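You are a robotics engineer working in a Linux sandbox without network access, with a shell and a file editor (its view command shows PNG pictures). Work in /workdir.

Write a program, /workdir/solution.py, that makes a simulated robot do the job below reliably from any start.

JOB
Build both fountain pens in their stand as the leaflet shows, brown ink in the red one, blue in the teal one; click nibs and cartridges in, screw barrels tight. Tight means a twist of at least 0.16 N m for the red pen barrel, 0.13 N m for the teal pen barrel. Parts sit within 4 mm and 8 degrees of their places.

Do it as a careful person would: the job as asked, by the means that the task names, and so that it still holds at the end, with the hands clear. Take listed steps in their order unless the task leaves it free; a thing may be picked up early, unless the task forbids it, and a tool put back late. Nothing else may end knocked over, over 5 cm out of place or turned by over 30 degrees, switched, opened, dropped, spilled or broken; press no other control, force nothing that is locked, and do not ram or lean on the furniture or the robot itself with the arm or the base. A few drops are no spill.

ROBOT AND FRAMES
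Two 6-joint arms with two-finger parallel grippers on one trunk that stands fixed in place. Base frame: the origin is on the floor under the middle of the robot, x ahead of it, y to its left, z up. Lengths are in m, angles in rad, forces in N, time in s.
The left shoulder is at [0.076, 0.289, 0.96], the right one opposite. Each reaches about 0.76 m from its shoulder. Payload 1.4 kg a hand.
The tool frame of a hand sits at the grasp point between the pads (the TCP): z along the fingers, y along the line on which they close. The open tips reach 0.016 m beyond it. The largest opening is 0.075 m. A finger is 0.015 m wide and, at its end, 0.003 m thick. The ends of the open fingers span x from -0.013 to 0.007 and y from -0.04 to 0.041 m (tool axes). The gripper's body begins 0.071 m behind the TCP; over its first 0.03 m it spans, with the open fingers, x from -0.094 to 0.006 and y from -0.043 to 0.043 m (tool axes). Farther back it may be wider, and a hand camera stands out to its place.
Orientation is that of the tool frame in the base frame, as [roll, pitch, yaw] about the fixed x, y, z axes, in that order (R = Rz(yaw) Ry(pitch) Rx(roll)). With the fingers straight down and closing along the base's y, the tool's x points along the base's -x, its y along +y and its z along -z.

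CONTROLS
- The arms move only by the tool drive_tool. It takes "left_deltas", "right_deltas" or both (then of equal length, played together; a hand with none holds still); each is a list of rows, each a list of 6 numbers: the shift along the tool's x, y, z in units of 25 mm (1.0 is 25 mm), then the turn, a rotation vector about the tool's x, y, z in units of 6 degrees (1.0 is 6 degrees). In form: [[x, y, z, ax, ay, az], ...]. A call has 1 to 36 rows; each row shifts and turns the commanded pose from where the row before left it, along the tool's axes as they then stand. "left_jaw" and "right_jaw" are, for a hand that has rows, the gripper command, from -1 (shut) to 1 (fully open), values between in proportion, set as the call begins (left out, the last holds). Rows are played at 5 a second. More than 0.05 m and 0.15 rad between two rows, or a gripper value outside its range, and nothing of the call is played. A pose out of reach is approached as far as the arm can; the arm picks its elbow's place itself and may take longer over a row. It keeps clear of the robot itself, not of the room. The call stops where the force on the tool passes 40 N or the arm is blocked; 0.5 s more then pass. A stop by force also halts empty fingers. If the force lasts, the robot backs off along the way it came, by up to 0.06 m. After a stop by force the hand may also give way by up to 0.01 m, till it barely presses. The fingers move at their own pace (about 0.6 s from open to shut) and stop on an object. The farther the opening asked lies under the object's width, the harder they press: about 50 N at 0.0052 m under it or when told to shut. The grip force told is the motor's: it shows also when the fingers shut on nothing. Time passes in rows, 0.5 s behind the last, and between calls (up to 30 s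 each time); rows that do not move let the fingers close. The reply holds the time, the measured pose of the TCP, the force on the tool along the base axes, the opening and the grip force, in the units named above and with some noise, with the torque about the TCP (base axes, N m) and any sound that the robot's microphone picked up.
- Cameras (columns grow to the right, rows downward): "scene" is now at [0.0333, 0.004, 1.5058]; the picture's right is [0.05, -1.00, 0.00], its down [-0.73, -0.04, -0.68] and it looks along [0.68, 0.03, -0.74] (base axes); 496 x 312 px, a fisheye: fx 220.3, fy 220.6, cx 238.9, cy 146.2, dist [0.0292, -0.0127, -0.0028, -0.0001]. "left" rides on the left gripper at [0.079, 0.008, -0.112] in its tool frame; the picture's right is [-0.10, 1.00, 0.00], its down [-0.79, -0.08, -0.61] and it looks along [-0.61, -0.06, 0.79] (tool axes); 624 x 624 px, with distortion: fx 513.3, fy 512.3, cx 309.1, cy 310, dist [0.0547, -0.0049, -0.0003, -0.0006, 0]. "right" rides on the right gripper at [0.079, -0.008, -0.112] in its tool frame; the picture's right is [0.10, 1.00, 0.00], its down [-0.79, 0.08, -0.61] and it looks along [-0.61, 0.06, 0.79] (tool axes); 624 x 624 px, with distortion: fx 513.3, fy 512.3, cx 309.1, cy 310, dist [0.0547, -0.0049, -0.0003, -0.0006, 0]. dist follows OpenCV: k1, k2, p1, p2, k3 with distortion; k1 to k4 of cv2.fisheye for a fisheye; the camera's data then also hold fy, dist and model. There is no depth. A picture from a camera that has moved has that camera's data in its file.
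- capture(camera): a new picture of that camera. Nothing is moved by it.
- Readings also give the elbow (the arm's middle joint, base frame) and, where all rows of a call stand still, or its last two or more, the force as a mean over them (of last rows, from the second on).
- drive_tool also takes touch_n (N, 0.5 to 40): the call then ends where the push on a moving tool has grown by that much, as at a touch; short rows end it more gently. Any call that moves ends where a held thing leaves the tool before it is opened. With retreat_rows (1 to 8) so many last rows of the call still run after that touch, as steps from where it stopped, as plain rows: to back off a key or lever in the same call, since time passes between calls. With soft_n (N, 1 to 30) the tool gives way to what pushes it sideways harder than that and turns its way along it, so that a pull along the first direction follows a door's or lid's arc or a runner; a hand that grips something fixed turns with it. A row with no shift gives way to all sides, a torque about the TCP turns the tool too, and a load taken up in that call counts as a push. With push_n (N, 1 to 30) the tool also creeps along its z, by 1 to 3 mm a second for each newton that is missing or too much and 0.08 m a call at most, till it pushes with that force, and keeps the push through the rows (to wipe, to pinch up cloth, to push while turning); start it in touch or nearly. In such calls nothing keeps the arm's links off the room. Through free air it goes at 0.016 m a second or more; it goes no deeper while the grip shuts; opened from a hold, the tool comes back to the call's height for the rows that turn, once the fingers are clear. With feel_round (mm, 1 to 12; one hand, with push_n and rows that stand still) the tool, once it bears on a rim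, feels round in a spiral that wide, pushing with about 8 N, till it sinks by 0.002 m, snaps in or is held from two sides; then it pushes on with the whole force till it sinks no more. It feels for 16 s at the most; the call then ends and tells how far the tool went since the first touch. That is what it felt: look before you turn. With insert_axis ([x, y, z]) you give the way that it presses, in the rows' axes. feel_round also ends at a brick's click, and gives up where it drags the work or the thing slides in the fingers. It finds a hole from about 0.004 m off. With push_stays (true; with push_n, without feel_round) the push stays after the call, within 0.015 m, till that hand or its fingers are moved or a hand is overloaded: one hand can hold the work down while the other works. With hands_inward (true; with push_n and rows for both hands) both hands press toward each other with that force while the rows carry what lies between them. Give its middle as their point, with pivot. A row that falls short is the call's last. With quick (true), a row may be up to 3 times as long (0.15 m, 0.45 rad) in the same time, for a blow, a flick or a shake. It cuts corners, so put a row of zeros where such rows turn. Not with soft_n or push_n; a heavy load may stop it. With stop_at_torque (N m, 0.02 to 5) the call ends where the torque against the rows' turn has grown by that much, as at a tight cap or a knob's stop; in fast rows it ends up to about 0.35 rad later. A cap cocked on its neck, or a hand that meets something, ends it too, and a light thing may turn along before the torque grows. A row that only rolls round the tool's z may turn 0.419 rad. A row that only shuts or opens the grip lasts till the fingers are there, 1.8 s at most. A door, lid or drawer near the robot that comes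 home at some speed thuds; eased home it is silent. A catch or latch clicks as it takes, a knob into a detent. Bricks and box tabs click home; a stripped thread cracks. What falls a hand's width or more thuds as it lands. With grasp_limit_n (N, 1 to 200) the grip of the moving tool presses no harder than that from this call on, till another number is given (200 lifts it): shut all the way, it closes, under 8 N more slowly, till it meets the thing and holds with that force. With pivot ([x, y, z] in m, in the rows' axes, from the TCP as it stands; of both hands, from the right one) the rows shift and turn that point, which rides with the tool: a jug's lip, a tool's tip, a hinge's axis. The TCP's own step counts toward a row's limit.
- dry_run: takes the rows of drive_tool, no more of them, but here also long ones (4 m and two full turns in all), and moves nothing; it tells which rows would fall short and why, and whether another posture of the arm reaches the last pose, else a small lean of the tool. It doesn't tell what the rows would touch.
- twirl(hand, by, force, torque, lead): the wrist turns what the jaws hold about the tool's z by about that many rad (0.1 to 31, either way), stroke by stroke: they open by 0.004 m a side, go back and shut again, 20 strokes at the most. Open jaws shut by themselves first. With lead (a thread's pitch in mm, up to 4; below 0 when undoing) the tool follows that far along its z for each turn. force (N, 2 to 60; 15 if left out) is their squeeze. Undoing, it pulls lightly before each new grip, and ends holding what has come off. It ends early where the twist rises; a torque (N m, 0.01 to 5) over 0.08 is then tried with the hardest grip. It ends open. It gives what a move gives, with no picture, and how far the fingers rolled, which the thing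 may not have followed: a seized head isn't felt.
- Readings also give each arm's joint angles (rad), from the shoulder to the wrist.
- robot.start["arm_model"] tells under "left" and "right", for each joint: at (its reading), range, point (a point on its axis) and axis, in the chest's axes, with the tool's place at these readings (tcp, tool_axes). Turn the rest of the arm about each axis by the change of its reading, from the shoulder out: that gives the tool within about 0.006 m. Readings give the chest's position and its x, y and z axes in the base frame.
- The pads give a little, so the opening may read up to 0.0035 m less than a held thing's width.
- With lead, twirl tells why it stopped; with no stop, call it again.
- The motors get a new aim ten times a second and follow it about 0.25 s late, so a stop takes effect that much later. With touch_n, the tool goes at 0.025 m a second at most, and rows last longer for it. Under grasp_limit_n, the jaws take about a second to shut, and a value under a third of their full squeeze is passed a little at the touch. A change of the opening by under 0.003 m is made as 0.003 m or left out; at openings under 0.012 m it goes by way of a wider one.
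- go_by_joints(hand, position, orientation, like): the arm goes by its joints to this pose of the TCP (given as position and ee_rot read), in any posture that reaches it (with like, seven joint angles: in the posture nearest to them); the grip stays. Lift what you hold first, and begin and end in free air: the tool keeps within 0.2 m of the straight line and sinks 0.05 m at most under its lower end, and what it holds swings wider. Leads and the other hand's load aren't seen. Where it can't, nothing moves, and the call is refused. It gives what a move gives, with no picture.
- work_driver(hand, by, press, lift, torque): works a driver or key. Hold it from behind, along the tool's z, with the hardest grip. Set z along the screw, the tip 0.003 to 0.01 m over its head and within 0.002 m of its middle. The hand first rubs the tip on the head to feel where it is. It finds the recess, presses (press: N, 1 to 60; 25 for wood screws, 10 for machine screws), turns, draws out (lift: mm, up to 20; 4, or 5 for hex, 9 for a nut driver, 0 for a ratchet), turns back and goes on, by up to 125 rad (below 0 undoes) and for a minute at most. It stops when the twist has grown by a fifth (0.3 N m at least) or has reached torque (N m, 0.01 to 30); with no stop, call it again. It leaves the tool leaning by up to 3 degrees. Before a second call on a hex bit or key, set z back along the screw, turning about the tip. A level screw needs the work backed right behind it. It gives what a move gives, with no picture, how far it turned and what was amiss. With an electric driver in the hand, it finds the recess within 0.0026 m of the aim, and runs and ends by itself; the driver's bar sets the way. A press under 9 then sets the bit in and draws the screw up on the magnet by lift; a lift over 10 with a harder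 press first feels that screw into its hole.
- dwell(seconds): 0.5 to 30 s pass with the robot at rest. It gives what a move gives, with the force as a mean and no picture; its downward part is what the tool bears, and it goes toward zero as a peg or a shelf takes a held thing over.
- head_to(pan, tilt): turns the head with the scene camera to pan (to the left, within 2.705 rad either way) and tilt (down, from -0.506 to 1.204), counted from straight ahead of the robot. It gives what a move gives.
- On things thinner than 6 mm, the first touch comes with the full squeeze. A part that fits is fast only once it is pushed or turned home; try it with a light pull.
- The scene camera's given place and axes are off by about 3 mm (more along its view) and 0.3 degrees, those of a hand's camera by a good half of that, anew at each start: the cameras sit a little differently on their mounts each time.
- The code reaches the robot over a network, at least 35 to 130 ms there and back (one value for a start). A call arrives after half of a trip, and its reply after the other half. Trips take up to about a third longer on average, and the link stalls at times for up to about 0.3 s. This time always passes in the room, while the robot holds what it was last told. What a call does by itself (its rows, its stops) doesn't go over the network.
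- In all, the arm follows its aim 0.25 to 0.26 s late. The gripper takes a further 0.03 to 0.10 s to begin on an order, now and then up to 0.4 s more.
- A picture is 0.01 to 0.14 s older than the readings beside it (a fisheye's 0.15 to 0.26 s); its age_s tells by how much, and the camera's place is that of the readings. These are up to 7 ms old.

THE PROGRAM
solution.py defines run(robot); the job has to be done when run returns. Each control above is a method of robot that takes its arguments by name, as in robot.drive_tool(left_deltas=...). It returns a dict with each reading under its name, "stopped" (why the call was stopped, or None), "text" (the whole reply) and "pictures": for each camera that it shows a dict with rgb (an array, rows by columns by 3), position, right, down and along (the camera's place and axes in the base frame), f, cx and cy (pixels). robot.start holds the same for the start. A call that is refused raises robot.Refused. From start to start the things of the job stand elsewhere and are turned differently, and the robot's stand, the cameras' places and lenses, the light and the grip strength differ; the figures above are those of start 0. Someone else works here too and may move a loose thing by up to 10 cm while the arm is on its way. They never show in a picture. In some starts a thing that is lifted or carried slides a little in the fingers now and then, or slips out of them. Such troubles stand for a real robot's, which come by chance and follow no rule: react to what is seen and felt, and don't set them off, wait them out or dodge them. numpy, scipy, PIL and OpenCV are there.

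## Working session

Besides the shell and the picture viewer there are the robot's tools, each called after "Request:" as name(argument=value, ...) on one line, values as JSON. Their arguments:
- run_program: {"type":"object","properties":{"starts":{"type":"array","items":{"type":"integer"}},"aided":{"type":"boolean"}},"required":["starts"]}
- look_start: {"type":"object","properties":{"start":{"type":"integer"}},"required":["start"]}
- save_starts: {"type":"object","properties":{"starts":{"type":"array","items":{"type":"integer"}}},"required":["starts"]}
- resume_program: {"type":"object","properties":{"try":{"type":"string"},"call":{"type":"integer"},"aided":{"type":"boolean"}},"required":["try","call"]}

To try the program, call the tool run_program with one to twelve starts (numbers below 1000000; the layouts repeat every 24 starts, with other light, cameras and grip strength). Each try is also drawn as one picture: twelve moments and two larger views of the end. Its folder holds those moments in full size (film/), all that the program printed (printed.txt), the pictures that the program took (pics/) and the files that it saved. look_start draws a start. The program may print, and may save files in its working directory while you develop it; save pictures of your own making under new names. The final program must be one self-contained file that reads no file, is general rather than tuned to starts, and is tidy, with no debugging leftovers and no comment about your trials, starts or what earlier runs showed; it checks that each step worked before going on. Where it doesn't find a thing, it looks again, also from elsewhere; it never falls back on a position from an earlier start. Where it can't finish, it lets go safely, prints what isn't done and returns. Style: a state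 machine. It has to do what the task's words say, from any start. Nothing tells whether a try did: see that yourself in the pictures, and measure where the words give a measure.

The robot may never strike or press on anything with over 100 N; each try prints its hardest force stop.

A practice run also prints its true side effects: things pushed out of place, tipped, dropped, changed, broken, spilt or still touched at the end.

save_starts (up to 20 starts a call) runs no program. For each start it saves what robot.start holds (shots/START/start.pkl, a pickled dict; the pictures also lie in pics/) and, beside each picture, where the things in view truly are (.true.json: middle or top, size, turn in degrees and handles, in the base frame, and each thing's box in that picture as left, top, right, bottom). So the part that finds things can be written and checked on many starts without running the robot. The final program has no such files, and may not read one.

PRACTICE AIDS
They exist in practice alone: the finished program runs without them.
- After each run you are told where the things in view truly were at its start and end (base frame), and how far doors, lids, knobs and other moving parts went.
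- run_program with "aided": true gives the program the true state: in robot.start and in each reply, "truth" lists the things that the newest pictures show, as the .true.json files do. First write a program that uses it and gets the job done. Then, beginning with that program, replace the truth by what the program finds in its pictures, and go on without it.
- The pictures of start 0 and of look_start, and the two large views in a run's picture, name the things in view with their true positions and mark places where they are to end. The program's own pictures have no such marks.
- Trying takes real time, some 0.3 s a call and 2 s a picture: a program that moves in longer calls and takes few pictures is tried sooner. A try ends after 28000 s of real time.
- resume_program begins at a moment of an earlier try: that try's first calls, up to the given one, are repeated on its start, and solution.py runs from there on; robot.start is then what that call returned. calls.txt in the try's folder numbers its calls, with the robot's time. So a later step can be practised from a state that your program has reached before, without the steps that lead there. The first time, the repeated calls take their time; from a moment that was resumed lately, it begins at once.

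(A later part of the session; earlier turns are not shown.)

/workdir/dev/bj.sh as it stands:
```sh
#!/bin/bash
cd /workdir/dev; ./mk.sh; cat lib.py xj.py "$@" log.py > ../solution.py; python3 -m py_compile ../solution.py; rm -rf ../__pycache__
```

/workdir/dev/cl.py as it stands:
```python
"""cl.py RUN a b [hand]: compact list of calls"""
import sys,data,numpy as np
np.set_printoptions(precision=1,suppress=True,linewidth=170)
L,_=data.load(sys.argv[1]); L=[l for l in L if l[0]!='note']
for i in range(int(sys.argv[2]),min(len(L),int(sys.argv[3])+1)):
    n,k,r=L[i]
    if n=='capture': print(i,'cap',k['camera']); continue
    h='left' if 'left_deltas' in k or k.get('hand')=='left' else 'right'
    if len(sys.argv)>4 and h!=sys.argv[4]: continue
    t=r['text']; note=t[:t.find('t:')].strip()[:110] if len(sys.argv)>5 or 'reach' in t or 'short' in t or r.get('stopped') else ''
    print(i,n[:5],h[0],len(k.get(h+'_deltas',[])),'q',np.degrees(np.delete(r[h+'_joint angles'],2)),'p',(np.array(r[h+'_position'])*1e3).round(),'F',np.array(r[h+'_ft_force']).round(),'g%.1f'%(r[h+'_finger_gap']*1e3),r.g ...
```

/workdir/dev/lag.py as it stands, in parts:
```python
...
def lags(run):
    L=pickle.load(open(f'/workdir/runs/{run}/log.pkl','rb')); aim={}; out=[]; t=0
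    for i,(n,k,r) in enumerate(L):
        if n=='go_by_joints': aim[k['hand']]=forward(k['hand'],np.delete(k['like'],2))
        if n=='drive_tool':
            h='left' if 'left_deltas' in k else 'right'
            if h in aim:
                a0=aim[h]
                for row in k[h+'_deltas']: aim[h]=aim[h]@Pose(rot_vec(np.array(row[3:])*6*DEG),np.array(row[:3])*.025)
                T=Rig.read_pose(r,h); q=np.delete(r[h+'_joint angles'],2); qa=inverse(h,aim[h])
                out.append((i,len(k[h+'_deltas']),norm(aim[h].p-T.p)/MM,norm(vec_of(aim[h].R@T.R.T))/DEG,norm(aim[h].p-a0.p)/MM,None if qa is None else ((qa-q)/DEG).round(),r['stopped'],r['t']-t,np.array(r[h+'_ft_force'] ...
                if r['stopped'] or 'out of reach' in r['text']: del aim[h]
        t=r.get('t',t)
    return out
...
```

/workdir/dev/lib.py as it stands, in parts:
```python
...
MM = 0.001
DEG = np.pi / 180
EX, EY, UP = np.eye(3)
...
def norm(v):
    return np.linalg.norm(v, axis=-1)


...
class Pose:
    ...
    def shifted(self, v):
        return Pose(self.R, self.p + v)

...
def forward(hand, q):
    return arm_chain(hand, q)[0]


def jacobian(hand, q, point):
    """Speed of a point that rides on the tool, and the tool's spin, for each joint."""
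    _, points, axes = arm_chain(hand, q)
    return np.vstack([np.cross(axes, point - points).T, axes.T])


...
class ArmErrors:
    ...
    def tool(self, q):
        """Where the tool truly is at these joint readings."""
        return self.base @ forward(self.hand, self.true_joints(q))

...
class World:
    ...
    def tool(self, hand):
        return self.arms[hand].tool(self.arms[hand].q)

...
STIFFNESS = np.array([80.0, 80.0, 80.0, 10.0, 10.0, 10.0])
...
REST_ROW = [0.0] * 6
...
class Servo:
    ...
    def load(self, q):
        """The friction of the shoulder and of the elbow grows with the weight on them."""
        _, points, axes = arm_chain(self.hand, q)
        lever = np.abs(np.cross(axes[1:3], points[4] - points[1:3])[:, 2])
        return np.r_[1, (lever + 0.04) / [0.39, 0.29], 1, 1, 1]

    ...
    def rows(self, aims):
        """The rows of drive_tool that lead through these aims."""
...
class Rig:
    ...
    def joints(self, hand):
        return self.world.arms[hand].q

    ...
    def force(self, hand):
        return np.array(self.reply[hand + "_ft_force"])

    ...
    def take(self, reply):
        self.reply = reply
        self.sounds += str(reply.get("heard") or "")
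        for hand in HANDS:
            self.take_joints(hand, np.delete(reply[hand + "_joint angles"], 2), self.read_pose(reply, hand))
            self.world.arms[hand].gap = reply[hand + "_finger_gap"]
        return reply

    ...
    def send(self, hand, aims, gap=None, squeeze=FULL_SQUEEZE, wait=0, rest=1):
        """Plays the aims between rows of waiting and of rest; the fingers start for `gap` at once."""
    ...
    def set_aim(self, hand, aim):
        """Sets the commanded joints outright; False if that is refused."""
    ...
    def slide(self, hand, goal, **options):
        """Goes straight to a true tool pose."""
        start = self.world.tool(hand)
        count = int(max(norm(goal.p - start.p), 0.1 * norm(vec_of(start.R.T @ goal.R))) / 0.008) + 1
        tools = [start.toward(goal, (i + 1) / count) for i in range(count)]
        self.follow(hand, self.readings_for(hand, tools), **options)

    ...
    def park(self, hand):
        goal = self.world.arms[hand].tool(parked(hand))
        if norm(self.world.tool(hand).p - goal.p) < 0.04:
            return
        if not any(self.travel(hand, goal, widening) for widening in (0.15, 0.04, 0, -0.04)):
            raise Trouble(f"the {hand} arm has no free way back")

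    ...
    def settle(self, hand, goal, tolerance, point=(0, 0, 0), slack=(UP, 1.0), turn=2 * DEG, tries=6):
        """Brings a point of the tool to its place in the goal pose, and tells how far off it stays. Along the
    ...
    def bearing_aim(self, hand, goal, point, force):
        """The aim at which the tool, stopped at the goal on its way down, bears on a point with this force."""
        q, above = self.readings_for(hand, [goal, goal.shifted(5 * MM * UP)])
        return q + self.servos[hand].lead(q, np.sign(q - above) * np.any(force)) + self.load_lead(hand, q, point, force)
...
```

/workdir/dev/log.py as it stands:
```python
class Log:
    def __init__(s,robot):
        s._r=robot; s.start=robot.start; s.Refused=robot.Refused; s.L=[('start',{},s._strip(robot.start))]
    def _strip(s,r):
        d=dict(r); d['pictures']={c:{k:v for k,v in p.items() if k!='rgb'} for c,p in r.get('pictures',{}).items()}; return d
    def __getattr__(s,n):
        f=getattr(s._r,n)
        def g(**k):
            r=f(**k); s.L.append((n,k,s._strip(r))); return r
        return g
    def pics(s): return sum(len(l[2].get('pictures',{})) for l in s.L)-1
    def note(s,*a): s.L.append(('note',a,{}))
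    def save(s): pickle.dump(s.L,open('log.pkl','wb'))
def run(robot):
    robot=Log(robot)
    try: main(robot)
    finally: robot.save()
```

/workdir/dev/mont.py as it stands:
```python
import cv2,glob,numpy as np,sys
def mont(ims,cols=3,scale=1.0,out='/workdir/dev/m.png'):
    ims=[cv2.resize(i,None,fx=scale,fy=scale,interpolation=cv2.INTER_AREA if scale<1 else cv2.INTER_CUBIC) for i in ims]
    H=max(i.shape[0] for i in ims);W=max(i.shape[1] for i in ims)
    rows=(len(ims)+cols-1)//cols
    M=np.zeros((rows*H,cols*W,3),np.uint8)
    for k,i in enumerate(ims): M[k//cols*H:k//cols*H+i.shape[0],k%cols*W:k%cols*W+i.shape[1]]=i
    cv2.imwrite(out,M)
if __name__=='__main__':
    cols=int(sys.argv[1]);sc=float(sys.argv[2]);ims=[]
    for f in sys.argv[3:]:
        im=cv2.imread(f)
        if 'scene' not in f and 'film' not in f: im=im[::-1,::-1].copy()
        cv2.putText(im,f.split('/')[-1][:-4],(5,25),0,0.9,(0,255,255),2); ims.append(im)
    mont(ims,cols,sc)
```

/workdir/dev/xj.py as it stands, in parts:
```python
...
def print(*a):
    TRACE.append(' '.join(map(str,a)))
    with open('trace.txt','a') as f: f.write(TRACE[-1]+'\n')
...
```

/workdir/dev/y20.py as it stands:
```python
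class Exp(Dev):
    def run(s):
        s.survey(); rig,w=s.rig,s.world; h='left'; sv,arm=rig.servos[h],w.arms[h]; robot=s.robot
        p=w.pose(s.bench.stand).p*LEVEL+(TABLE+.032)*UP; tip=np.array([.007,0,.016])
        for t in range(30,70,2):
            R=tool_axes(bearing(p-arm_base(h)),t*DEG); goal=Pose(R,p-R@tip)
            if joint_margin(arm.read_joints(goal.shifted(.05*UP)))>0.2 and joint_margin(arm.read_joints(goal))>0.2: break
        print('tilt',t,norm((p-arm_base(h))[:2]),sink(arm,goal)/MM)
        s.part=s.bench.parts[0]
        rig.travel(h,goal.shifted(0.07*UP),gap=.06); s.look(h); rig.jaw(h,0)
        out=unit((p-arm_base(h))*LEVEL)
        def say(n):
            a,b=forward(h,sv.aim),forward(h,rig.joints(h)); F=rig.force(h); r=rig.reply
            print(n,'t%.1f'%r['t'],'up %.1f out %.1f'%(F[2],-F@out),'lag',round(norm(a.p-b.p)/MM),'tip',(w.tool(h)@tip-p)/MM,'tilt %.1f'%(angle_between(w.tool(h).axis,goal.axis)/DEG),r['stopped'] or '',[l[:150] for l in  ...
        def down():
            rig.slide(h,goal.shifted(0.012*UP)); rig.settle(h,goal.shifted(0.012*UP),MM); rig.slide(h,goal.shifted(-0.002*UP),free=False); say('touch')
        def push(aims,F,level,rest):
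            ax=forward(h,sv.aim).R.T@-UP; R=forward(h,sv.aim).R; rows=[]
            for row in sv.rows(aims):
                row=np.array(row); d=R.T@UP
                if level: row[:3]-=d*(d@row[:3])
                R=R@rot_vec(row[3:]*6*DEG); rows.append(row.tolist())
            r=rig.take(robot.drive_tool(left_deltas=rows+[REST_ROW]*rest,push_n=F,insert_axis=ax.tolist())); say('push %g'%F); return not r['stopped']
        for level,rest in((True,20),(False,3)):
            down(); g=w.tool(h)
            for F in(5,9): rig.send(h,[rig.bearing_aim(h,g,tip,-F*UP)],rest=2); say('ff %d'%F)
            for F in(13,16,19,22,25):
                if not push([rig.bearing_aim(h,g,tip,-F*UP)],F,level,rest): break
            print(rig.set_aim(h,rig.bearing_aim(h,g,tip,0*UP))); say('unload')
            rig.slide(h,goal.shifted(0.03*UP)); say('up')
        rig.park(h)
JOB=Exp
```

```bash
cd /workdir/dev; export OMP_NUM_THREADS=1; python3 lag.py 92 030_start11 031_start11 029_start0 029_start17 | cut -c1-150 | head -70; grep -h "" ../runs/014_*/printed.txt | cut -c1-200 | sed -n 18,70p
```

```text
start11 176 rows 3 lag 93 mm 14 deg step 34 [ 0.  6.  2.  6. -0.  1.]  1.2s [ 2. -0. 13.] 
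start11 177 rows 3 lag 107 mm 15 deg step 16 [ 0.  7.  3.  5. -0.  1.]  1.2s [-1.  1. 15.] snap
start11 281 rows 3 lag 105 mm 16 deg step 27 [ 0.  7.  3.  5. -0.  1.]  1.2s [-0. -1. 16.] 
start11 282 rows 3 lag 106 mm 14 deg step 13 [ 0.  8.  4.  2. -0.  1.]  1.1s [-5.  3. 19.] snap
start11 336 rows 3 lag 94 mm 14 deg step 33 [1. 5. 4. 5. 3. 0.]  1.2s [ 1.  1. 15.] 
start11 337 rows 3 lag 109 mm 15 deg step 16 [ 1.  7.  4.  5.  3. -0.]  1.2s [ 1.  0. 19.] 
start11 376 rows 4 lag 100 mm 16 deg step 37 [ 0.  6.  2.  9. -1.  0.]  1.4s [-8.  4. 11.] 
start11 377 rows 3 lag 111 mm 16 deg step 13 [ 0.  7.  3.  7. -2.  0.]  1.2s [-9.  5. 15.] 
start11 419 rows 4 lag 96 mm 16 deg step 37 [ 0.  6.  2.  9. -1.  1.]  1.3s [-5.  3. 10.] 
start11 420 rows 3 lag 107 mm 16 deg step 14 [ 0.  6.  3.  7. -2.  1.]  1.2s [-9.  5. 14.] 
start11 466 rows 3 lag 106 mm 16 deg step 17 [-0.  7.  3.  6.  1.  0.]  1.2s [-10.   4.  15.] 
start11 507 rows 4 lag 101 mm 16 deg step 37 [ 0.  6.  2.  9. -1.  0.] BLOCK 1.8s [-2. -0.  2.] 
start11 564 rows 3 lag 92 mm 15 deg step 32 [0. 6. 1. 7. 1. 1.]  1.2s [-7.  3. 12.] 
start11 565 rows 3 lag 107 mm 16 deg step 17 [0. 7. 3. 6. 2. 1.]  1.2s [-9.  4. 13.] 
start11 611 rows 4 lag 100 mm 16 deg step 37 [ 0.  6.  2.  9. -1.  1.]  1.4s [-8.  5. 11.] 
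start11 612 rows 3 lag 111 mm 16 deg step 13 [ 0.  7.  2.  7. -3.  1.]  1.1s [-8.  4. 15.] 
start11 662 rows 4 lag 102 mm 17 deg step 37 [ 0.  6.  2.  9. -1.  0.] BLOCK 1.9s [-0. -0.  3.] 
start11 744 rows 3 lag 102 mm 16 deg step 26 [ 0.  6.  4.  6. -1.  1.]  1.2s [ 1.  0. 17.] 
start11 745 rows 3 lag 109 mm 17 deg step 10 [ 0.  8.  4.  6. -1.  1.]  1.2s [ 2.  2. 21.] 
start11 746 rows 9 lag 111 mm 17 deg step 0 [ 0.  8.  4.  6. -1.  1.]  2.4s [-4. -2. 19.] 
start11 747 rows 3 lag 107 mm 13 deg step 18 [ 0.  8.  4.  1. -2.  1.]  1.1s [-4. -1. 22.] 
start11 748 rows 9 lag 108 mm 14 deg step 0 [ 0.  8.  4.  2. -2.  1.]  2.4s [-3. -1. 22.] 
start11 789 rows 3 lag 98 mm 16 deg step 26 [-0.  7.  2.  7.  0.  1.]  1.2s [-5. -3. 15.] snap
start11 32 rows 21 lag 102 mm 18 deg step 16 [0. 5. 4. 9. 0. 1.]  4.8s [-6.  3. 17.] 
start11 33 rows 21 lag 118 mm 23 deg step 16 [ 0.  4.  6. 12.  1.  0.] BLOCK 5.2s [ 8. -5.  2.] 
start0 318 rows 3 lag 94 mm 14 deg step 34 [0. 5. 3. 6. 2. 0.]  1.2s [ 0. -0. 12.] snap
start0 361 rows 3 lag 97 mm 15 deg step 25 [ 0.  7.  2.  6. -4.  1.]  1.2s [-5.  3. 15.] 
start0 362 rows 3 lag 107 mm 15 deg step 12 [ 0.  8.  3.  4. -5.  1.]  1.2s [-7.  6. 17.] 
start0 363 rows 11 lag 103 mm 15 deg step 0 [ 0.  7.  3.  4. -6.  1.]  2.8s [-7.  6. 17.] snap
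start0 423 rows 3 lag 99 mm 16 deg step 27 [ 0.  6.  3.  7. -3.  1.]  1.2s [ 0. -0. 15.] snap
ff 18 call 17 miss [ 1.6 -3.6  5.4] [-0.3 -0.8 -0.1] F [-3.0, 1.8, 1.7] [0.05, -0.05, 0.01] gap 0.0 34.7 
      lag 2 0.2 [ 0.   0.3 -0.2  0.1 -0.  -0.1]
sync call 18 miss [ -0.9  -1.4 -19.9] [-0.3 -0.5 -0.1] F [0.8, 0.6, -2.5] [-0.06, -0.03, -0.04] gap 0.0 35.6 
touch call 20 miss [ 0.6 -0.9  2.7] [-0.  -0.2  0. ] F [0.8, -1.5, 1.5] [-0.03, 0.13, 0.0] gap 0.0 34.8 
push 28 call 21 miss [-5.3  6.5 10.4] [0.5 0.7 0.2] F [-11.6, 11.9, 24.3] [0.01, 0.3, -0.05] gap 0.0 35.3 
      48.0 None [-10.57, 9.99, 17.96] ["left joints allow a turn about the tool's z of: [1.92, -2.094]", 'stops so far: 1']
push 28 call 22 miss [-5.8  6.9 11.4] [0.2 0.5 0.3] F [-10.5, 9.2, 29.2] [0.08, 0.43, 0.01] gap 0.0 34.7 
      53.5 None [-13.87, 12.79, 28.13] ["left joints allow a turn about the tool's z of: [1.92, -2.094]", 'stops so far: 1']
push 28 call 23 miss [-5.8  6.8 11.5] [0.2 0.6 0.2] F [-13.1, 12.7, 29.9] [0.04, 0.38, -0.03] gap 0.0 35.2 
      59.0 None [-13.54, 12.33, 29.06] ["left joints allow a turn about the tool's z of: [1.92, -2.094]", 'stops so far: 1']
dwell call 24 miss [-5.8  6.8 11.5] [0.2 0.6 0.2] F [-13.6, 12.2, 28.6] [0.06, 0.41, -0.09] gap 0.0 34.9 
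sync call 25 miss [ -1.5  -0.8 -18.6] [-0.4 -0.2  0.1] F [10.4, -8.7, -1.6] [-0.09, -0.13, 0.02] gap 0.0 35.5 
touch call 27 miss [-0.1  2.  -2. ] [0.5 0.3 0.1] F [0.8, 0.2, 3.2] [0.14, 0.01, -0.04] gap 0.0 34.8 
ff 14 call 28 miss [ 4.4 -2.6  9.7] [-0.5 -1.   0.2] F [1.7, 0.8, 12.4] [-0.1, 0.02, -0.01] gap 0.0 35.1 
      lag 106 16.3 [0.1 5.1 3.6 7.7 0.2 0. ]
push 28 call 29 miss [ 0.9 -1.6  5.8] [-0.9 -1.1  0. ] F [-2.5, 3.3, 3.5] [0.0, -0.03, -0.03] gap 0.0 34.6 
      68.9 stopped in row 13 (left hand): the arm was blocked (hand on something outside); the commanded pose is now the measured one [-7.84, 7.23, 20.12] ["left joints allow a turn about the tool's z
push 28 call 30 miss [-7.9  6.8  6.6] [ 0.  -0.2  0. ] F [-2.3, 2.2, 10.0] [0.03, 0.06, -0.05] gap 0.0 34.9 
      70.7 None [-7.44, 7.12, 5.43] ['left hand out of reach, approached as far as the arm can: row 6 (row 6: the arm is stretched; short by 0.0 m and 0.0 rad)', "left joints allow a turn about the to
push 28 call 31 miss [-7.9  6.7  6.9] [ 0.  -0.2 -0. ] F [-3.4, 2.6, 9.0] [0.06, 0.13, 0.02] gap 0.0 35.6 
      71.4 None None ['left hand out of reach, approached as far as the arm can: row 1 (row 1: the arm is stretched; short by 0.0 m and 0.0 rad)', "left joints allow a turn about the tool's z of: [1.9
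dwell call 32 miss [-7.9  6.7  6.9] [ 0.  -0.2 -0. ] F [-3.8, 3.2, 9.3] [0.01, 0.06, -0.01] gap 0.0 35.1 
sync call 33 miss [  5.3  -6.  -23.5] [-1.5 -1.8  0. ] F [10.0, -9.1, -1.4] [0.1, 0.1, 0.01] gap 0.0 35.2 
```

```bash
cd /workdir/dev; export OMP_NUM_THREADS=1; grep -h "" ../runs/014_*/printed.txt | cut -c1-120 | sed -n 1,19p; sed -i 's/((qa-q)\/DEG).round()/((qa-q)\/DEG).round(1)/' lag.py; python3 lag.py 60 030_start11 | awk '$2>370' | grep -B1 "step 3[67]" | cut -c8-130; grep -l "arm was blocked" ../runs/*/trace.txt; python3 - <<'E'
import pickle,glob
for f in sorted(glob.glob('/workdir/runs/0[123]*/log.pkl')):
    try: L=pickle.load(open(f,'rb'))
    except Exception as e: continue
    s=[(i,r['stopped'][:90]) for i,(n,k,r) in enumerate(L) if r.get('stopped')]
    if s: print(f.split('/')[3],len(s),s[:3])
E
```

```text
nib 0 0.4073899 [ 0.426 -0.113  0.748] -130.0
nib 1 0.5694287 [0.335 0.081 0.748] 14.999999999999998
tilt 34 0.6262786919575023
False
 look 1 left far d [ 1.3 -8.7 -3.4] [-3.76  0.46  2.49] cap0:0.79 holderL:0.87 ink2:1.00
touch call 11 miss [ 0.2 -0.9  1.3] [-0.  -0.3 -0.1] F [1.1, 0.6, 2.9] [0.05, 0.1, -0.11] gap 0.0 34.8 
ff 8 call 12 miss [ 2.8 -3.4  6.8] [-0.4 -1.  -0.1] F [2.3, -3.0, 6.7] [0.01, 0.07, -0.02] gap 0.0 34.9 
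      lag 61 9.3 [0.1 3.3 1.4 4.6 0.3 0. ]
ff 12 call 13 miss [ 4.3 -4.8  9.1] [-0.7 -1.4 -0. ] F [-8.1, 7.6, 10.0] [-0.11, -0.04, -0.05] gap 0.0 35.0 
      lag 91 13.8 [0.1 4.9 2.3 6.6 0.3 0. ]
ff 14 call 14 miss [ 5.  -5.1 10.1] [-0.8 -1.7  0. ] F [-7.1, 6.1, 11.5] [-0.12, -0.02, -0.02] gap 0.0 35.0 
      lag 107 16.1 [0.1 5.4 3.4 7.3 0.5 0.1]
ff 16 call 15 miss [ 5.2 -5.1 10.6] [-0.9 -1.8  0. ] F [-4.7, 4.7, 14.9] [-0.13, -0.03, -0.03] gap 0.0 35.3 
      lag 122 18.5 [0.1 6.1 4.1 8.2 0.4 0. ]
ff 17 call 16 miss [ 6.1 -4.9 11.6] [-0.9 -1.8  0.1] F [5.3, -4.3, 16.0] [-0.05, 0.13, -0.01] gap 0.0 34.8 
      lag 129 19.7 [ 0.   6.7  3.8  9.2  0.4 -0. ]
The left arm was stopped: stopped in row 3 (left hand): the arm was blocked (hand on something outside); the commanded p
ff 18 call 17 miss [ 1.6 -3.6  5.4] [-0.3 -0.8 -0.1] F [-3.0, 1.8, 1.7] [0.05, -0.05, 0.01] gap 0.0 34.7 
      lag 2 0.2 [ 0.   0.3 -0.2  0.1 -0.  -0.1]
 375 rows 6 lag 65 mm 11 deg step 69 [ 0.1  4.2  0.3  6.  -0.2 -0.1]  1.8s [-9.  4.  7.] 
 376 rows 4 lag 100 mm 16 deg step 37 [ 0.2  5.9  1.5  9.  -1.   0.1]  1.4s [-8.  4. 11.] 

 418 rows 7 lag 61 mm 10 deg step 64 [ 0.1  4.   0.2  5.8 -0.4  0.8]  2.0s [-8.  4.  6.] 
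 419 rows 4 lag 96 mm 16 deg step 37 [ 0.2  5.5  1.5  8.7 -1.   0.7]  1.3s [-5.  3. 10.] 

 506 rows 7 lag 63 mm 10 deg step 66 [-0.1  3.8  0.9  5.1 -0.3  0.4]  2.0s [-9.  5.  7.] 
 507 rows 4 lag 101 mm 16 deg step 37 [ 0.3  5.6  2.   8.8 -1.   0.4] BLOCK 1.8s [-2. -0.  2.] 

 610 rows 6 lag 66 mm 10 deg step 69 [ 0.   4.3  0.5  5.7 -0.3  0.6]  1.8s [-8.  4.  8.] 
 611 rows 4 lag 100 mm 16 deg step 37 [ 0.3  5.8  1.8  8.7 -1.2  0.6]  1.4s [-8.  5. 11.] 

 661 rows 6 lag 64 mm 10 deg step 67 [ 0.1  4.   0.9  5.2 -0.3  0.5]  1.8s [-9.  5.  7.] 
 662 rows 4 lag 102 mm 17 deg step 37 [ 0.2  5.5  2.1  9.  -1.3  0.4] BLOCK 1.9s [-0. -0.  3.] 
../runs/030_start11/trace.txt
../runs/031_start11/trace.txt
011_start21 1 [(23, 'stopped in row 4 (right hand): the force on the tool passed its limit at 41 N (the reading')]
012_start21 2 [(88, 'stopped in row 3 (right hand): the arm was blocked; the commanded pose is now the measured'), (89, 'stopped in row 7 (right hand): the arm was blocked; the commanded pose is now the measured')]
014_start21 2 [(17, 'stopped in row 3 (left hand): the arm was blocked (hand on something outside); the command'), (29, 'stopped in row 13 (left hand): the arm was blocked (hand on something outside); the comman')]
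015_start21 3 [(71, 'stopped in row 9 (left hand): the arm was blocked (hand on something outside); the command'), (82, 'stopped in row 6 (left hand): the arm was blocked (hand on something outside); the command'), (94, 'stopped in row 4 (left hand): the arm was blocked (hand on something outside); the command')]
020_start14 1 [(340, 'stopped in row 6 (left hand): the force on the tool passed its limit at 43 N (the readings')]
029_start0 1 [(1037, 'stopped in row 9 (left hand): the force on the tool passed its limit at 40 N (the readings')]
030_start11 2 [(507, 'stopped in row 4 (left hand): the arm was blocked; the commanded pose is now the measured '), (662, 'stopped in row 4 (left hand): the arm was blocked; the commanded pose is now the measured ')]
031_start11 1 [(33, 'stopped in row 21 (left hand): the arm was blocked (hand on something outside); the comman')]
```

```bash
cd /workdir/dev; export OMP_NUM_THREADS=1; python3 cl.py 031_start11 26 40 left x | cut -c1-230
```

```text
26 go_by l 0 q [27.5 71.6 34.4 48.5 89.5  0.4] p [579.  27. 798.] F [ 3. -1.  1.] g0.0  
27 go_by l 0 q [27.6 71.4 34.6 48.3 89.5  0.4] p [579.  27. 798.] F [ 4. -2. -0.] g0.0  
28 drive l 4 q [27.4 74.5 31.5 48.9 89.1  0.5] p [581.  27. 784.] F [-7.  3.  1.] g0.0  
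29 drive l 4 q [27.6 74.6 31.7 49.1 89.4  0.6] p [579.  26. 783.] F [-11.   7.   8.] g0.0  
30 drive l 3 q [27.6 74.5 31.9 49.3 89.5  0.6] p [577.  27. 782.] F [-9.  5. 12.] g0.0  
31 drive l 21 q [27.6 73.9 33.1 49.1 89.6  0.7] p [575.  28. 781.] F [-4.  3. 14.] g0.0  
32 drive l 21 q [27.6 73.8 33.4 49.2 89.7  0.6] p [574.  29. 780.] F [-6.  3. 17.] g0.0  
33 drive l 21 q [27.6 73.7 33.3 48.5 89.4  0.8] p [577.  28. 782.] F [ 8. -5.  2.] g0.0  
34 go_by l 0 q [27.4 75.  30.4 49.8 89.3  0.8] p [581.  27. 784.] F [ 2. -1.  1.] g0.0  
35 drive l 6 q [27.6 74.5 23.3 55.5 89.2  0.3] p [585.  22. 822.] F [ 5. -3. -2.] g0.0  
36 go_by l 0 q [27.6 75.7 22.1 56.8 89.3  0.3] p [582.  24. 816.] F [ 0. -0. -1.] g0.0  
37 drive l 6 q [27.3 71.2 32.1 50.9 89.2  0.5] p [580.  28. 811.] F [-3.  0. -1.] g0.0  
38 go_by l 0 q [27.3 70.4 35.1 50.1 89.3  0.4] p [574.  31. 804.] F [-5.  3. -2.] g0.0  
```

```bash
cd /workdir/dev; python3 - <<'E'
s=open('y20.py').read()
i=s.index("        for level,rest in"); j=s.index("        rig.park(h)")
s=s[:i]+'''        def pure(F,inward,rest,aims=(),turn_only=False):
            ax=forward(h,sv.aim).R.T@-(np.cos(inward*DEG)*UP+np.sin(inward*DEG)*out); rows=sv.rows(aims)
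            if turn_only: rows=[[0,0,0]+r[3:] for r in rows]
            r=rig.take(robot.drive_tool(left_deltas=rows+[REST_ROW]*rest,push_n=F,insert_axis=ax.tolist())); say('push %g/%g'%(F,inward)); return not r['stopped']
        def ff(*Fs,rest=2):
            for F in Fs: rig.send(h,[rig.bearing_aim(h,g,tip,-F*UP)],rest=rest); say('ff %d'%F)
            return True
        def A(): return ff(5,9) and all(pure(F,0,20) for F in(14,18,22,26))
        def B(): return all(pure(F,20,25) for F in(10,14,18,22,26))
        def C(): return all(pure(F,0,25) for F in(10,14,18,22,26))
        def D(): return ff(5) and all(pure(F,10,20) for F in(14,18,22,26))
        def E(): return ff(5,8,10,11,12,13,14,15,16,rest=10)
        for f in(A,B,C,D,E):
            print('--',f.__name__); down(); g=w.tool(h)
            try: f()
            except Trouble as e: print(e)
            rig.set_aim(h,rig.bearing_aim(h,g,tip,0*UP)); rig.slide(h,goal.shifted(0.02*UP),free=False)
'''+s[j:]
s=s.replace("range(30,70,2)","range(38,70,2)").replace("rig.slide(h,goal.shifted(0.012*UP)); rig.settle(h,goal.shifted(0.012*UP),MM);","rig.slide(h,goal.shifted(0.012*UP),free=False);")
s=s.replace("""a,b=forward(h,sv.aim),forward(h,rig.joints(h)); F=rig.force(h); r=rig.reply""","""F=rig.force(h); r=rig.reply; q=rig.joints(h); b=forward(h,q); dq=-jacobian(h,q,b.p).T@np.r_[F,r[h+'_torque']]/STIFFNESS; a=forward(h,q+dq)""")
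s=s.replace("""'lag',round(norm(a.p-b.p)/MM),""","""'lag',round(norm(a.p-b.p)/MM),round(norm(forward(h,sv.aim).p-b.p)/MM),(dq[1:4]/DEG).round(1),""")
s=s.replace(""",[l[:150] for l in r['text'].split('\\n') if l and not l.startswith(('left_','right_','chest','head','t:'))])""",""")""").replace("r['stopped'] or ''","(r['stopped'] or '')[:20]")
open('y20.py','w').write(s)
E
./bj.sh y20.py
```

```text
(no output)
```

Request:
run_program(starts=[11], aided=true)

```text
start 11: the program ran to its end; ended at 172 s after 64 calls; force stops 1, the hardest at 40 N; side effects: none; picture: runs/032_start11/film.png
truly, at the start (base frame, m): pen stand middle [0.578, 0.021, 0.756], turned 47.0 degrees; teal desk pen cap middle [0.441, -0.101, 0.794], turned -43.0 degrees; red nib section middle [0.494, 0.112, 0.748], turned 128.0 degrees; brown ink cartridge middle [0.405, -0.066, 0.793], turned -43.0 degrees; red pen barrel middle [0.72, 0.168, 0.823], turned -25.0 degrees; teal nib section middle [0.446, 0.007, 0.748], turned 16.0 degrees; teal pen barrel middle [0.478, -0.135, 0.823], turned -43.0 degrees; pen part holder middle [0.423, -0.084, 0.772], turned -43.0 degrees
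truly, at the end (base frame, m): pen stand middle [0.577, 0.022, 0.756], turned 47.0 degrees; red pen barrel middle [0.72, 0.168, 0.823], turned -25.0 degrees; teal pen barrel middle [0.478, -0.135, 0.823], turned -43.0 degrees; pen part holder middle [0.423, -0.084, 0.772], turned -43.0 degrees
0 troubles; the left arm was stopped (stopped in row 11 (left hand): the arm was blocked (hand on something outside); the commanded pose is now the measured one)
```

```bash
cd /workdir/dev; grep -v "^    " ../runs/032_start11/trace.txt | cut -c1-220 | head -60
```

```text
== survey   call 2 t 2 cpu 0
tilt 38 0.5918502622792378 6.803250420570879
  look 1 l d [2.8 1.  8.6] sta:88
-- A
touch t28.6 up 2.4 out -0.8 lag 23 23 [1.  0.7 1.8] tip [ 0.92  1.43 -1.58] tilt 0.2 
ff 5 t30.0 up 9.8 out 2.3 lag 57 61 [3.6 1.8 2.1] tip [-0.27  0.68 -2.86] tilt 0.3 
ff 9 t31.1 up 13.1 out 1.6 lag 88 93 [5.1 2.8 4.9] tip [-1.22  0.95 -3.73] tilt 0.5 
push 14/0 t35.7 up 15.4 out 4.2 lag 89 93 [5.7 2.8 3.3] tip [-1.22  0.86 -3.92] tilt 0.5 
push 18/0 t40.3 up 19.0 out 11.6 lag 69 92 [ 6.3  2.1 -4.1] tip [-1.16  0.8  -4.52] tilt 0.6 
push 22/0 t44.9 up 23.2 out 16.1 lag 74 92 [ 7.4  2.1 -7.2] tip [-1.11  0.81 -4.98] tilt 0.6 
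push 26/0 t49.4 up 27.3 out 19.1 lag 86 91 [ 8.7  2.5 -8.9] tip [-1.46  0.87 -5.74] tilt 1.0 
-- B
touch t54.9 up 3.8 out -0.7 lag 30 23 [1.5 1.  2.1] tip [ 0.09 -1.54 -1.5 ] tilt 0.2 
push 10/20 t60.4 up 12.2 out -1.0 lag 106 23 [5.1 3.2 8.6] tip [ 6.08 -4.31 -2.51] tilt 3.5 
push 14/20 t66.0 up 15.4 out 3.6 lag 111 29 [6.  3.1 7. ] tip [ 15.71 -10.36  -3.12] tilt 8.1 
push 18/20 t72.1 up -0.8 out -0.3 lag 7 62 [-0.3 -0.1 -0.2] tip [ 47.76 -33.28 -11.95] tilt 23.4 stopped in row 25 (l
-- C
touch t77.8 up 2.5 out 8.3 lag 52 11 [-0.1 -1.3 -9.8] tip [ 0.6  -0.05 -1.3 ] tilt 0.2 
push 10/0 t83.4 up 10.5 out 14.2 lag 32 18 [  2.6  -0.4 -10.4] tip [ 21.1  -11.07  -2.28] tilt 5.4 
push 14/0 t89.0 up 9.7 out 8.9 lag 37 53 [ 3.   0.6 -2.7] tip [ 49.1  -31.04 -20.89] tilt 13.2 
push 18/0 t94.5 up 20.4 out 16.3 lag 92 84 [ 6.6  2.1 -0.9] tip [ 71.97 -44.34 -35.52] tilt 18.2 
push 22/0 t100.1 up 24.7 out 23.5 lag 113 84 [ 8.   2.4 -0.7] tip [ 72.31 -44.42 -36.1 ] tilt 17.8 
push 26/0 t104.4 up 0.5 out -1.8 lag 21 87 [0.5 0.5 2.4] tip [ 75.   -48.31 -31.62] tilt 18.2 stopped in row 19 (l
-- D
touch t110.0 up 4.8 out -2.2 lag 51 22 [2.2 1.6 4.9] tip [-1.06 -2.05 -1.8 ] tilt 0.2 
ff 5 t111.4 up 9.4 out 4.4 lag 41 61 [ 3.2  1.3 -0.8] tip [-1.96 -1.05 -3.21] tilt 0.5 
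push 14/10 t116.0 up 16.6 out 3.1 lag 102 61 [6.3 3.2 4.7] tip [-2.01 -0.98 -3.66] tilt 0.5 
push 18/10 t120.6 up 20.7 out 5.2 lag 119 60 [7.7 3.8 4.4] tip [-2.17 -1.23 -3.92] tilt 0.4 
push 22/10 t125.2 up 24.4 out 7.6 lag 131 60 [8.9 4.1 3.4] tip [-2.12 -1.01 -4.2 ] tilt 0.4 
push 26/10 t129.7 up 25.0 out 12.4 lag 129 73 [8.9 3.7 2.2] tip [ 18.74 -12.43  -4.73] tilt 6.0 
-- E
touch t135.3 up 3.0 out -0.4 lag 22 22 [1.2 0.7 1.2] tip [ 0.21 -0.16 -1.53] tilt 0.3 
ff 5 t138.3 up 9.6 out 2.5 lag 55 61 [3.6 1.7 1.9] tip [-1.19 -0.99 -2.81] tilt 0.5 
ff 8 t141.1 up 12.4 out 3.1 lag 73 85 [4.6 2.3 2.9] tip [-1.94 -0.57 -3.46] tilt 0.6 
ff 10 t143.9 up 15.1 out -0.6 lag 119 100 [6.2 3.8 9.1] tip [-2.34 -0.07 -3.89] tilt 0.7 
ff 11 t146.6 up 16.2 out 3.1 lag 103 108 [6.2 3.3 5.3] tip [-2.4   0.47 -4.33] tilt 0.8 
ff 12 t149.4 up 17.3 out 2.5 lag 114 115 [6.7 3.6 6.5] tip [-2.84  0.52 -4.58] tilt 0.9 
ff 13 t152.2 up 18.8 out -0.5 lag 145 123 [ 7.7  4.6 11.1] tip [-3.03  0.7  -4.78] tilt 0.9 
ff 14 t155.0 up 19.8 out 6.9 lag 107 129 [7.3 3.4 2.9] tip [-4.15  1.11 -5.61] tilt 1.2 
the left arm was stopped (stopped in row 11 (left hand): the arm was blocked (hand on something outside); the commanded pose is now the measured one)
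```

```bash
cd /workdir/dev; python3 - <<'E'
import glob,re
for f in sorted(glob.glob('/workdir/runs/0[23]*/trace.txt')):
    out=[];cur=None
    for l in open(f):
        m=re.match(r'== (\w+) (\w+) (\w+)',l)
        if m:
            if cur and cur[1]: out.append('%s:%s'%(cur[0],cur[1]))
            cur=[m[2][:2]+m[3][:1].upper(),''] if m[1]=='press' and m[3]!='cap' else None
        m=re.match(r'press ([\d.]+) \[(.*?)\] *(\w*)',l)
        if m and cur: cur[1]='%s(%.0f)%s'%(m[1],float(m[2].split()[2]),'*' if m[3] else '')
    if cur and cur[1]: out.append('%s:%s'%(cur[0],cur[1]))
    if out: print(f.split('/')[3],' '.join(out)[:260])
E
```

```text
021_start0 reN:16(17)* teN:13(14)*
021_start14 reN:13(15)* teN:16(18)*
021_start2 reN:13(16)* teN:13(16)* brC:13(16)* blC:13(16)*
021_start21 reN:13(15)*
022_start0 reN:16(17)* teN:9(14)* blC:28(18)
022_start10 teN:13(14)* reN:13(18)* blC:19(21)
022_start17 teN:13(15)* blC:16(17)*
022_start5 reN:9(13)* teN:16(18)* brC:9(13)* blC:25(26) blC:13(12)*
028_start10 blC:16(16)* brC:16(18)*
029_start0 reN:9(15)* teN:9(12)* brC:16.5(17)* blC:13(15)*
029_start17 teN:13(16)* blC:9(12)*
029_start3 teN:13(15)* reN:16(18)* blC:16(17)*
029_start7 teN:13(16)* blC:16(19)*
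030_start11 teN:13(15)* reN:16(19)* blC:13(19) blC:13(15) blC:13(14) blC:13(15) blC:5(7) blC:13(13) blC:13(15) blC:5(7) brC:19.5(22) brC:13(15)*
030_start12 reN:13(16)* teN:16(19)* brC:16(17)* blC:16(16)*
030_start19 teN:9(14)*
030_start3 teN:13(15)* reN:13(17)* blC:16.5(16)* brC:16.5(16)*
```

```bash
cd /workdir/dev; export OMP_NUM_THREADS=1; python3 cl.py 030_start11 333 338 left; python3 cl.py 030_start11 373 379 left;  python3 cl.py 030_start11 504 508 left; python3 lag.py 50 032_start11 | tail -12 | cut -c8-140;  python3 lag.py 10 012_start21 015_start21 | grep -B1 BLOCK | cut -c8-140
```

```text
333 drive l 8 q [ 20.5  66.4  34.5  46.5  75.9 -13.3] p [616.  59. 855.] F [-12.   4.   2.] g6.1  
334 cap right
335 drive l 7 q [ 20.8  60.4  48.2  36.6  76.1 -13.2] p [611.  58. 849.] F [ 6. -1. 12.] g6.1  
336 drive l 3 q [ 20.9  60.4  48.3  36.8  76.5 -13.2] p [610.  58. 848.] F [ 1.  1. 15.] g6.1  
337 drive l 3 q [ 21.   60.4  48.8  36.4  76.6 -13.2] p [610.  58. 847.] F [ 1.  0. 19.] g6.1  
338 drive l 6 q [ 20.9  60.5  47.9  36.6  76.2 -13.1] p [612.  57. 850.] F [1. 1. 1.] g6.1  
373 go_by l 0 q [ 27.4  49.3  76.    8.5 108.9  20.8] p [608.  60. 847.] F [-1.  1. -1.] g23.4  
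374 drive l 2 q [ 27.4  49.3  76.    8.5 108.8  20.8] p [608.  60. 847.] F [-1.  0.  0.] g6.1  
375 drive l 6 q [ 28.2  51.7  70.8  13.4 110.8  20.6] p [610.  56. 845.] F [-9.  4.  7.] g6.1  
376 drive l 4 q [ 28.3  51.8  70.7  13.7 110.9  20.5] p [608.  55. 844.] F [-8.  4. 11.] g6.1  
377 drive l 3 q [ 28.4  52.4  69.8  14.1 111.1  20.6] p [610.  54. 843.] F [-9.  5. 15.] g6.1  
378 drive l 7 q [ 28.3  52.2  69.7  13.8 111.4  20.5] p [613.  55. 847.] F [ 1. -0. -1.] g6.1  
379 drive l 4 q [ 28.2  51.4  69.   15.3 111.3  20.3] p [612.  56. 856.] F [-1. -1. -5.] g6.1  
504 go_by l 0 q [ 28.   48.   80.1   3.8 110.2  20.8] p [604.  58. 845.] F [-2.  1. -0.] g23.0  
505 drive l 2 q [ 28.   48.   80.1   3.8 110.3  20.8] p [604.  59. 845.] F [-0.  0.  0.] g6.1  
506 drive l 7 q [ 28.4  52.   70.1  14.7 111.   20.6] p [608.  55. 844.] F [-9.  5.  7.] g6.1  
507 drive l 4 q [ 28.3  51.9  70.1  14.5 110.9  20.7] p [609.  55. 845.] F [-2. -0.  2.] g6.1  
508 go_by l 0 q [ 28.3  51.9  70.   14.4 110.9  20.8] p [609.  55. 846.] F [-2.  1.  2.] g6.1  
 43 rows 20 lag 60 mm 8 deg step 0 [0.1 4.  1.8 2.2 0.4 0.6]  4.6s [-2.  2. 17.] 
 44 rows 20 lag 60 mm 8 deg step 0 [0.1 4.  1.6 2.4 0.4 0.5]  4.6s [-4.  3. 21.] 
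 45 rows 20 lag 60 mm 8 deg step 0 [0.1 4.1 1.2 3.  0.3 0.5]  4.6s [-6.  4. 24.] 
 46 rows 20 lag 73 mm 14 deg step 0 [ 0.1  2.9  0.3 11.2  0.3  0.3]  4.5s [-11.   6.  25.] 
 51 rows 12 lag 61 mm 8 deg step 42 [-0.   3.9  2.   2.1  0.6  0.6]  3.0s [-2.  2. 10.] 
 52 rows 11 lag 85 mm 12 deg step 25 [-0.1  5.2  2.7  4.1  0.5  0.6]  2.8s [-2.  2. 12.] 
 53 rows 11 lag 100 mm 15 deg step 16 [-0.1  6.   2.9  5.4  0.5  0.6]  2.8s [ 0. -0. 15.] 
 54 rows 11 lag 108 mm 16 deg step 8 [0.  6.4 3.3 6.  0.5 0.6]  2.7s [-3.  2. 16.] 
 55 rows 11 lag 115 mm 17 deg step 8 [0.  6.9 3.5 6.7 0.5 0.6]  2.8s [-2.  1. 17.] 
 56 rows 11 lag 123 mm 18 deg step 8 [0.  7.3 3.6 7.3 0.5 0.6]  2.8s [ 0. -0. 19.] 
 57 rows 11 lag 129 mm 19 deg step 8 [-0.1  7.7  4.   7.7  0.4  0.6]  2.8s [-6.  4. 20.] 
 58 rows 11 lag 142 mm 22 deg step 8 [0.  8.1 4.5 8.9 0.7 0.4] BLOCK 3.2s [ 2. -2.  3.] 
```

```bash
cd /workdir/dev; export OMP_NUM_THREADS=1; cat t11.py; python3 t11.py 45 030_start11:75,77,78,79,133,135,136,137
```

```text
from st import *
import sys
from mont import mont
ims=[]
for a in sys.argv[2:]:
    run,ns=a.split(':')
    for n in map(int,ns.split(',')):
        w0,b0,v=state(run,n); w,b,v,seen=relook(run,n); p=b.part; t=truth(run,n,p.name)
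        f=lambda w,p:'%.0f'%(angle_between(w.pose(p).axis,UP)/DEG)
        print(run,n,v.camera[0],seen.get(p),'lean before',f(w0,b0.part),'after',f(w,p),'truth',t[2],'age',t[3],'err',((w.pose(p).along(p.shape.length/2)-t[0])/MM).round(1))
        c=w.pose(p).along(p.shape.length*.6); e=w.eye(v); q=e.inv()@c; uv=v.pixels(q[None])[0]; r=float(sys.argv[1])*MM*v.focal[0]/q[2]; S=340
        im=np.clip(v.image[:,:,::-1],0,255).astype(np.uint8); M=cv2.getRotationMatrix2D(tuple(map(float,uv)),180,S/(2*r)); M[:,2]+=S/2-uv
        o=np.clip(cv2.warpAffine(im,M,(S,S),flags=cv2.INTER_CUBIC)*1.3,0,255).astype(np.uint8); e=w.edges(v,[p])
        if len(e):
            sh,fd=v.find_edges(e,2.0)
            for u,d,k in zip(e.uv@M[:,:2].T+M[:,2],sh,fd): cv2.circle(o,tuple(np.round(u*8).astype(int)),9,(0,255,0) if k and abs(d)<1.3 else (255,0,255),-1,cv2.LINE_AA,3)
        cv2.putText(o,'%s %d'%(run[9:],n),(3,15),0,.5,(255,0,255),1); ims.append(o)
mont(ims,4,1.0)
030_start11 75 l False lean before 3 after 3 truth 2 age 0 err [7.3 5.3 0.5]
030_start11 77 r True lean before 2 after 3 truth 2 age 0 err [ 7.1  3.7 -1.1]
030_start11 78 r None lean before 1 after 1 truth 1 age 0 err [6.3 5.4 1. ]
030_start11 79 l True lean before 0 after 5 truth 5 age 0 err [10.3  5.8 -1.6]
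030_start11 133 r False lean before 3 after 3 truth 3 age 0 err [6.4 5.5 0.1]
030_start11 135 l True lean before 4 after 6 truth 4 age 0 err [ 6.9  5.2 -1.2]
030_start11 136 l True lean before 1 after 1 truth 1 age 0 err [7.6 5.6 6.5]
030_start11 137 r True lean before 3 after 2 truth 4 age 0 err [ 6.1  7.6 -0.4]
```

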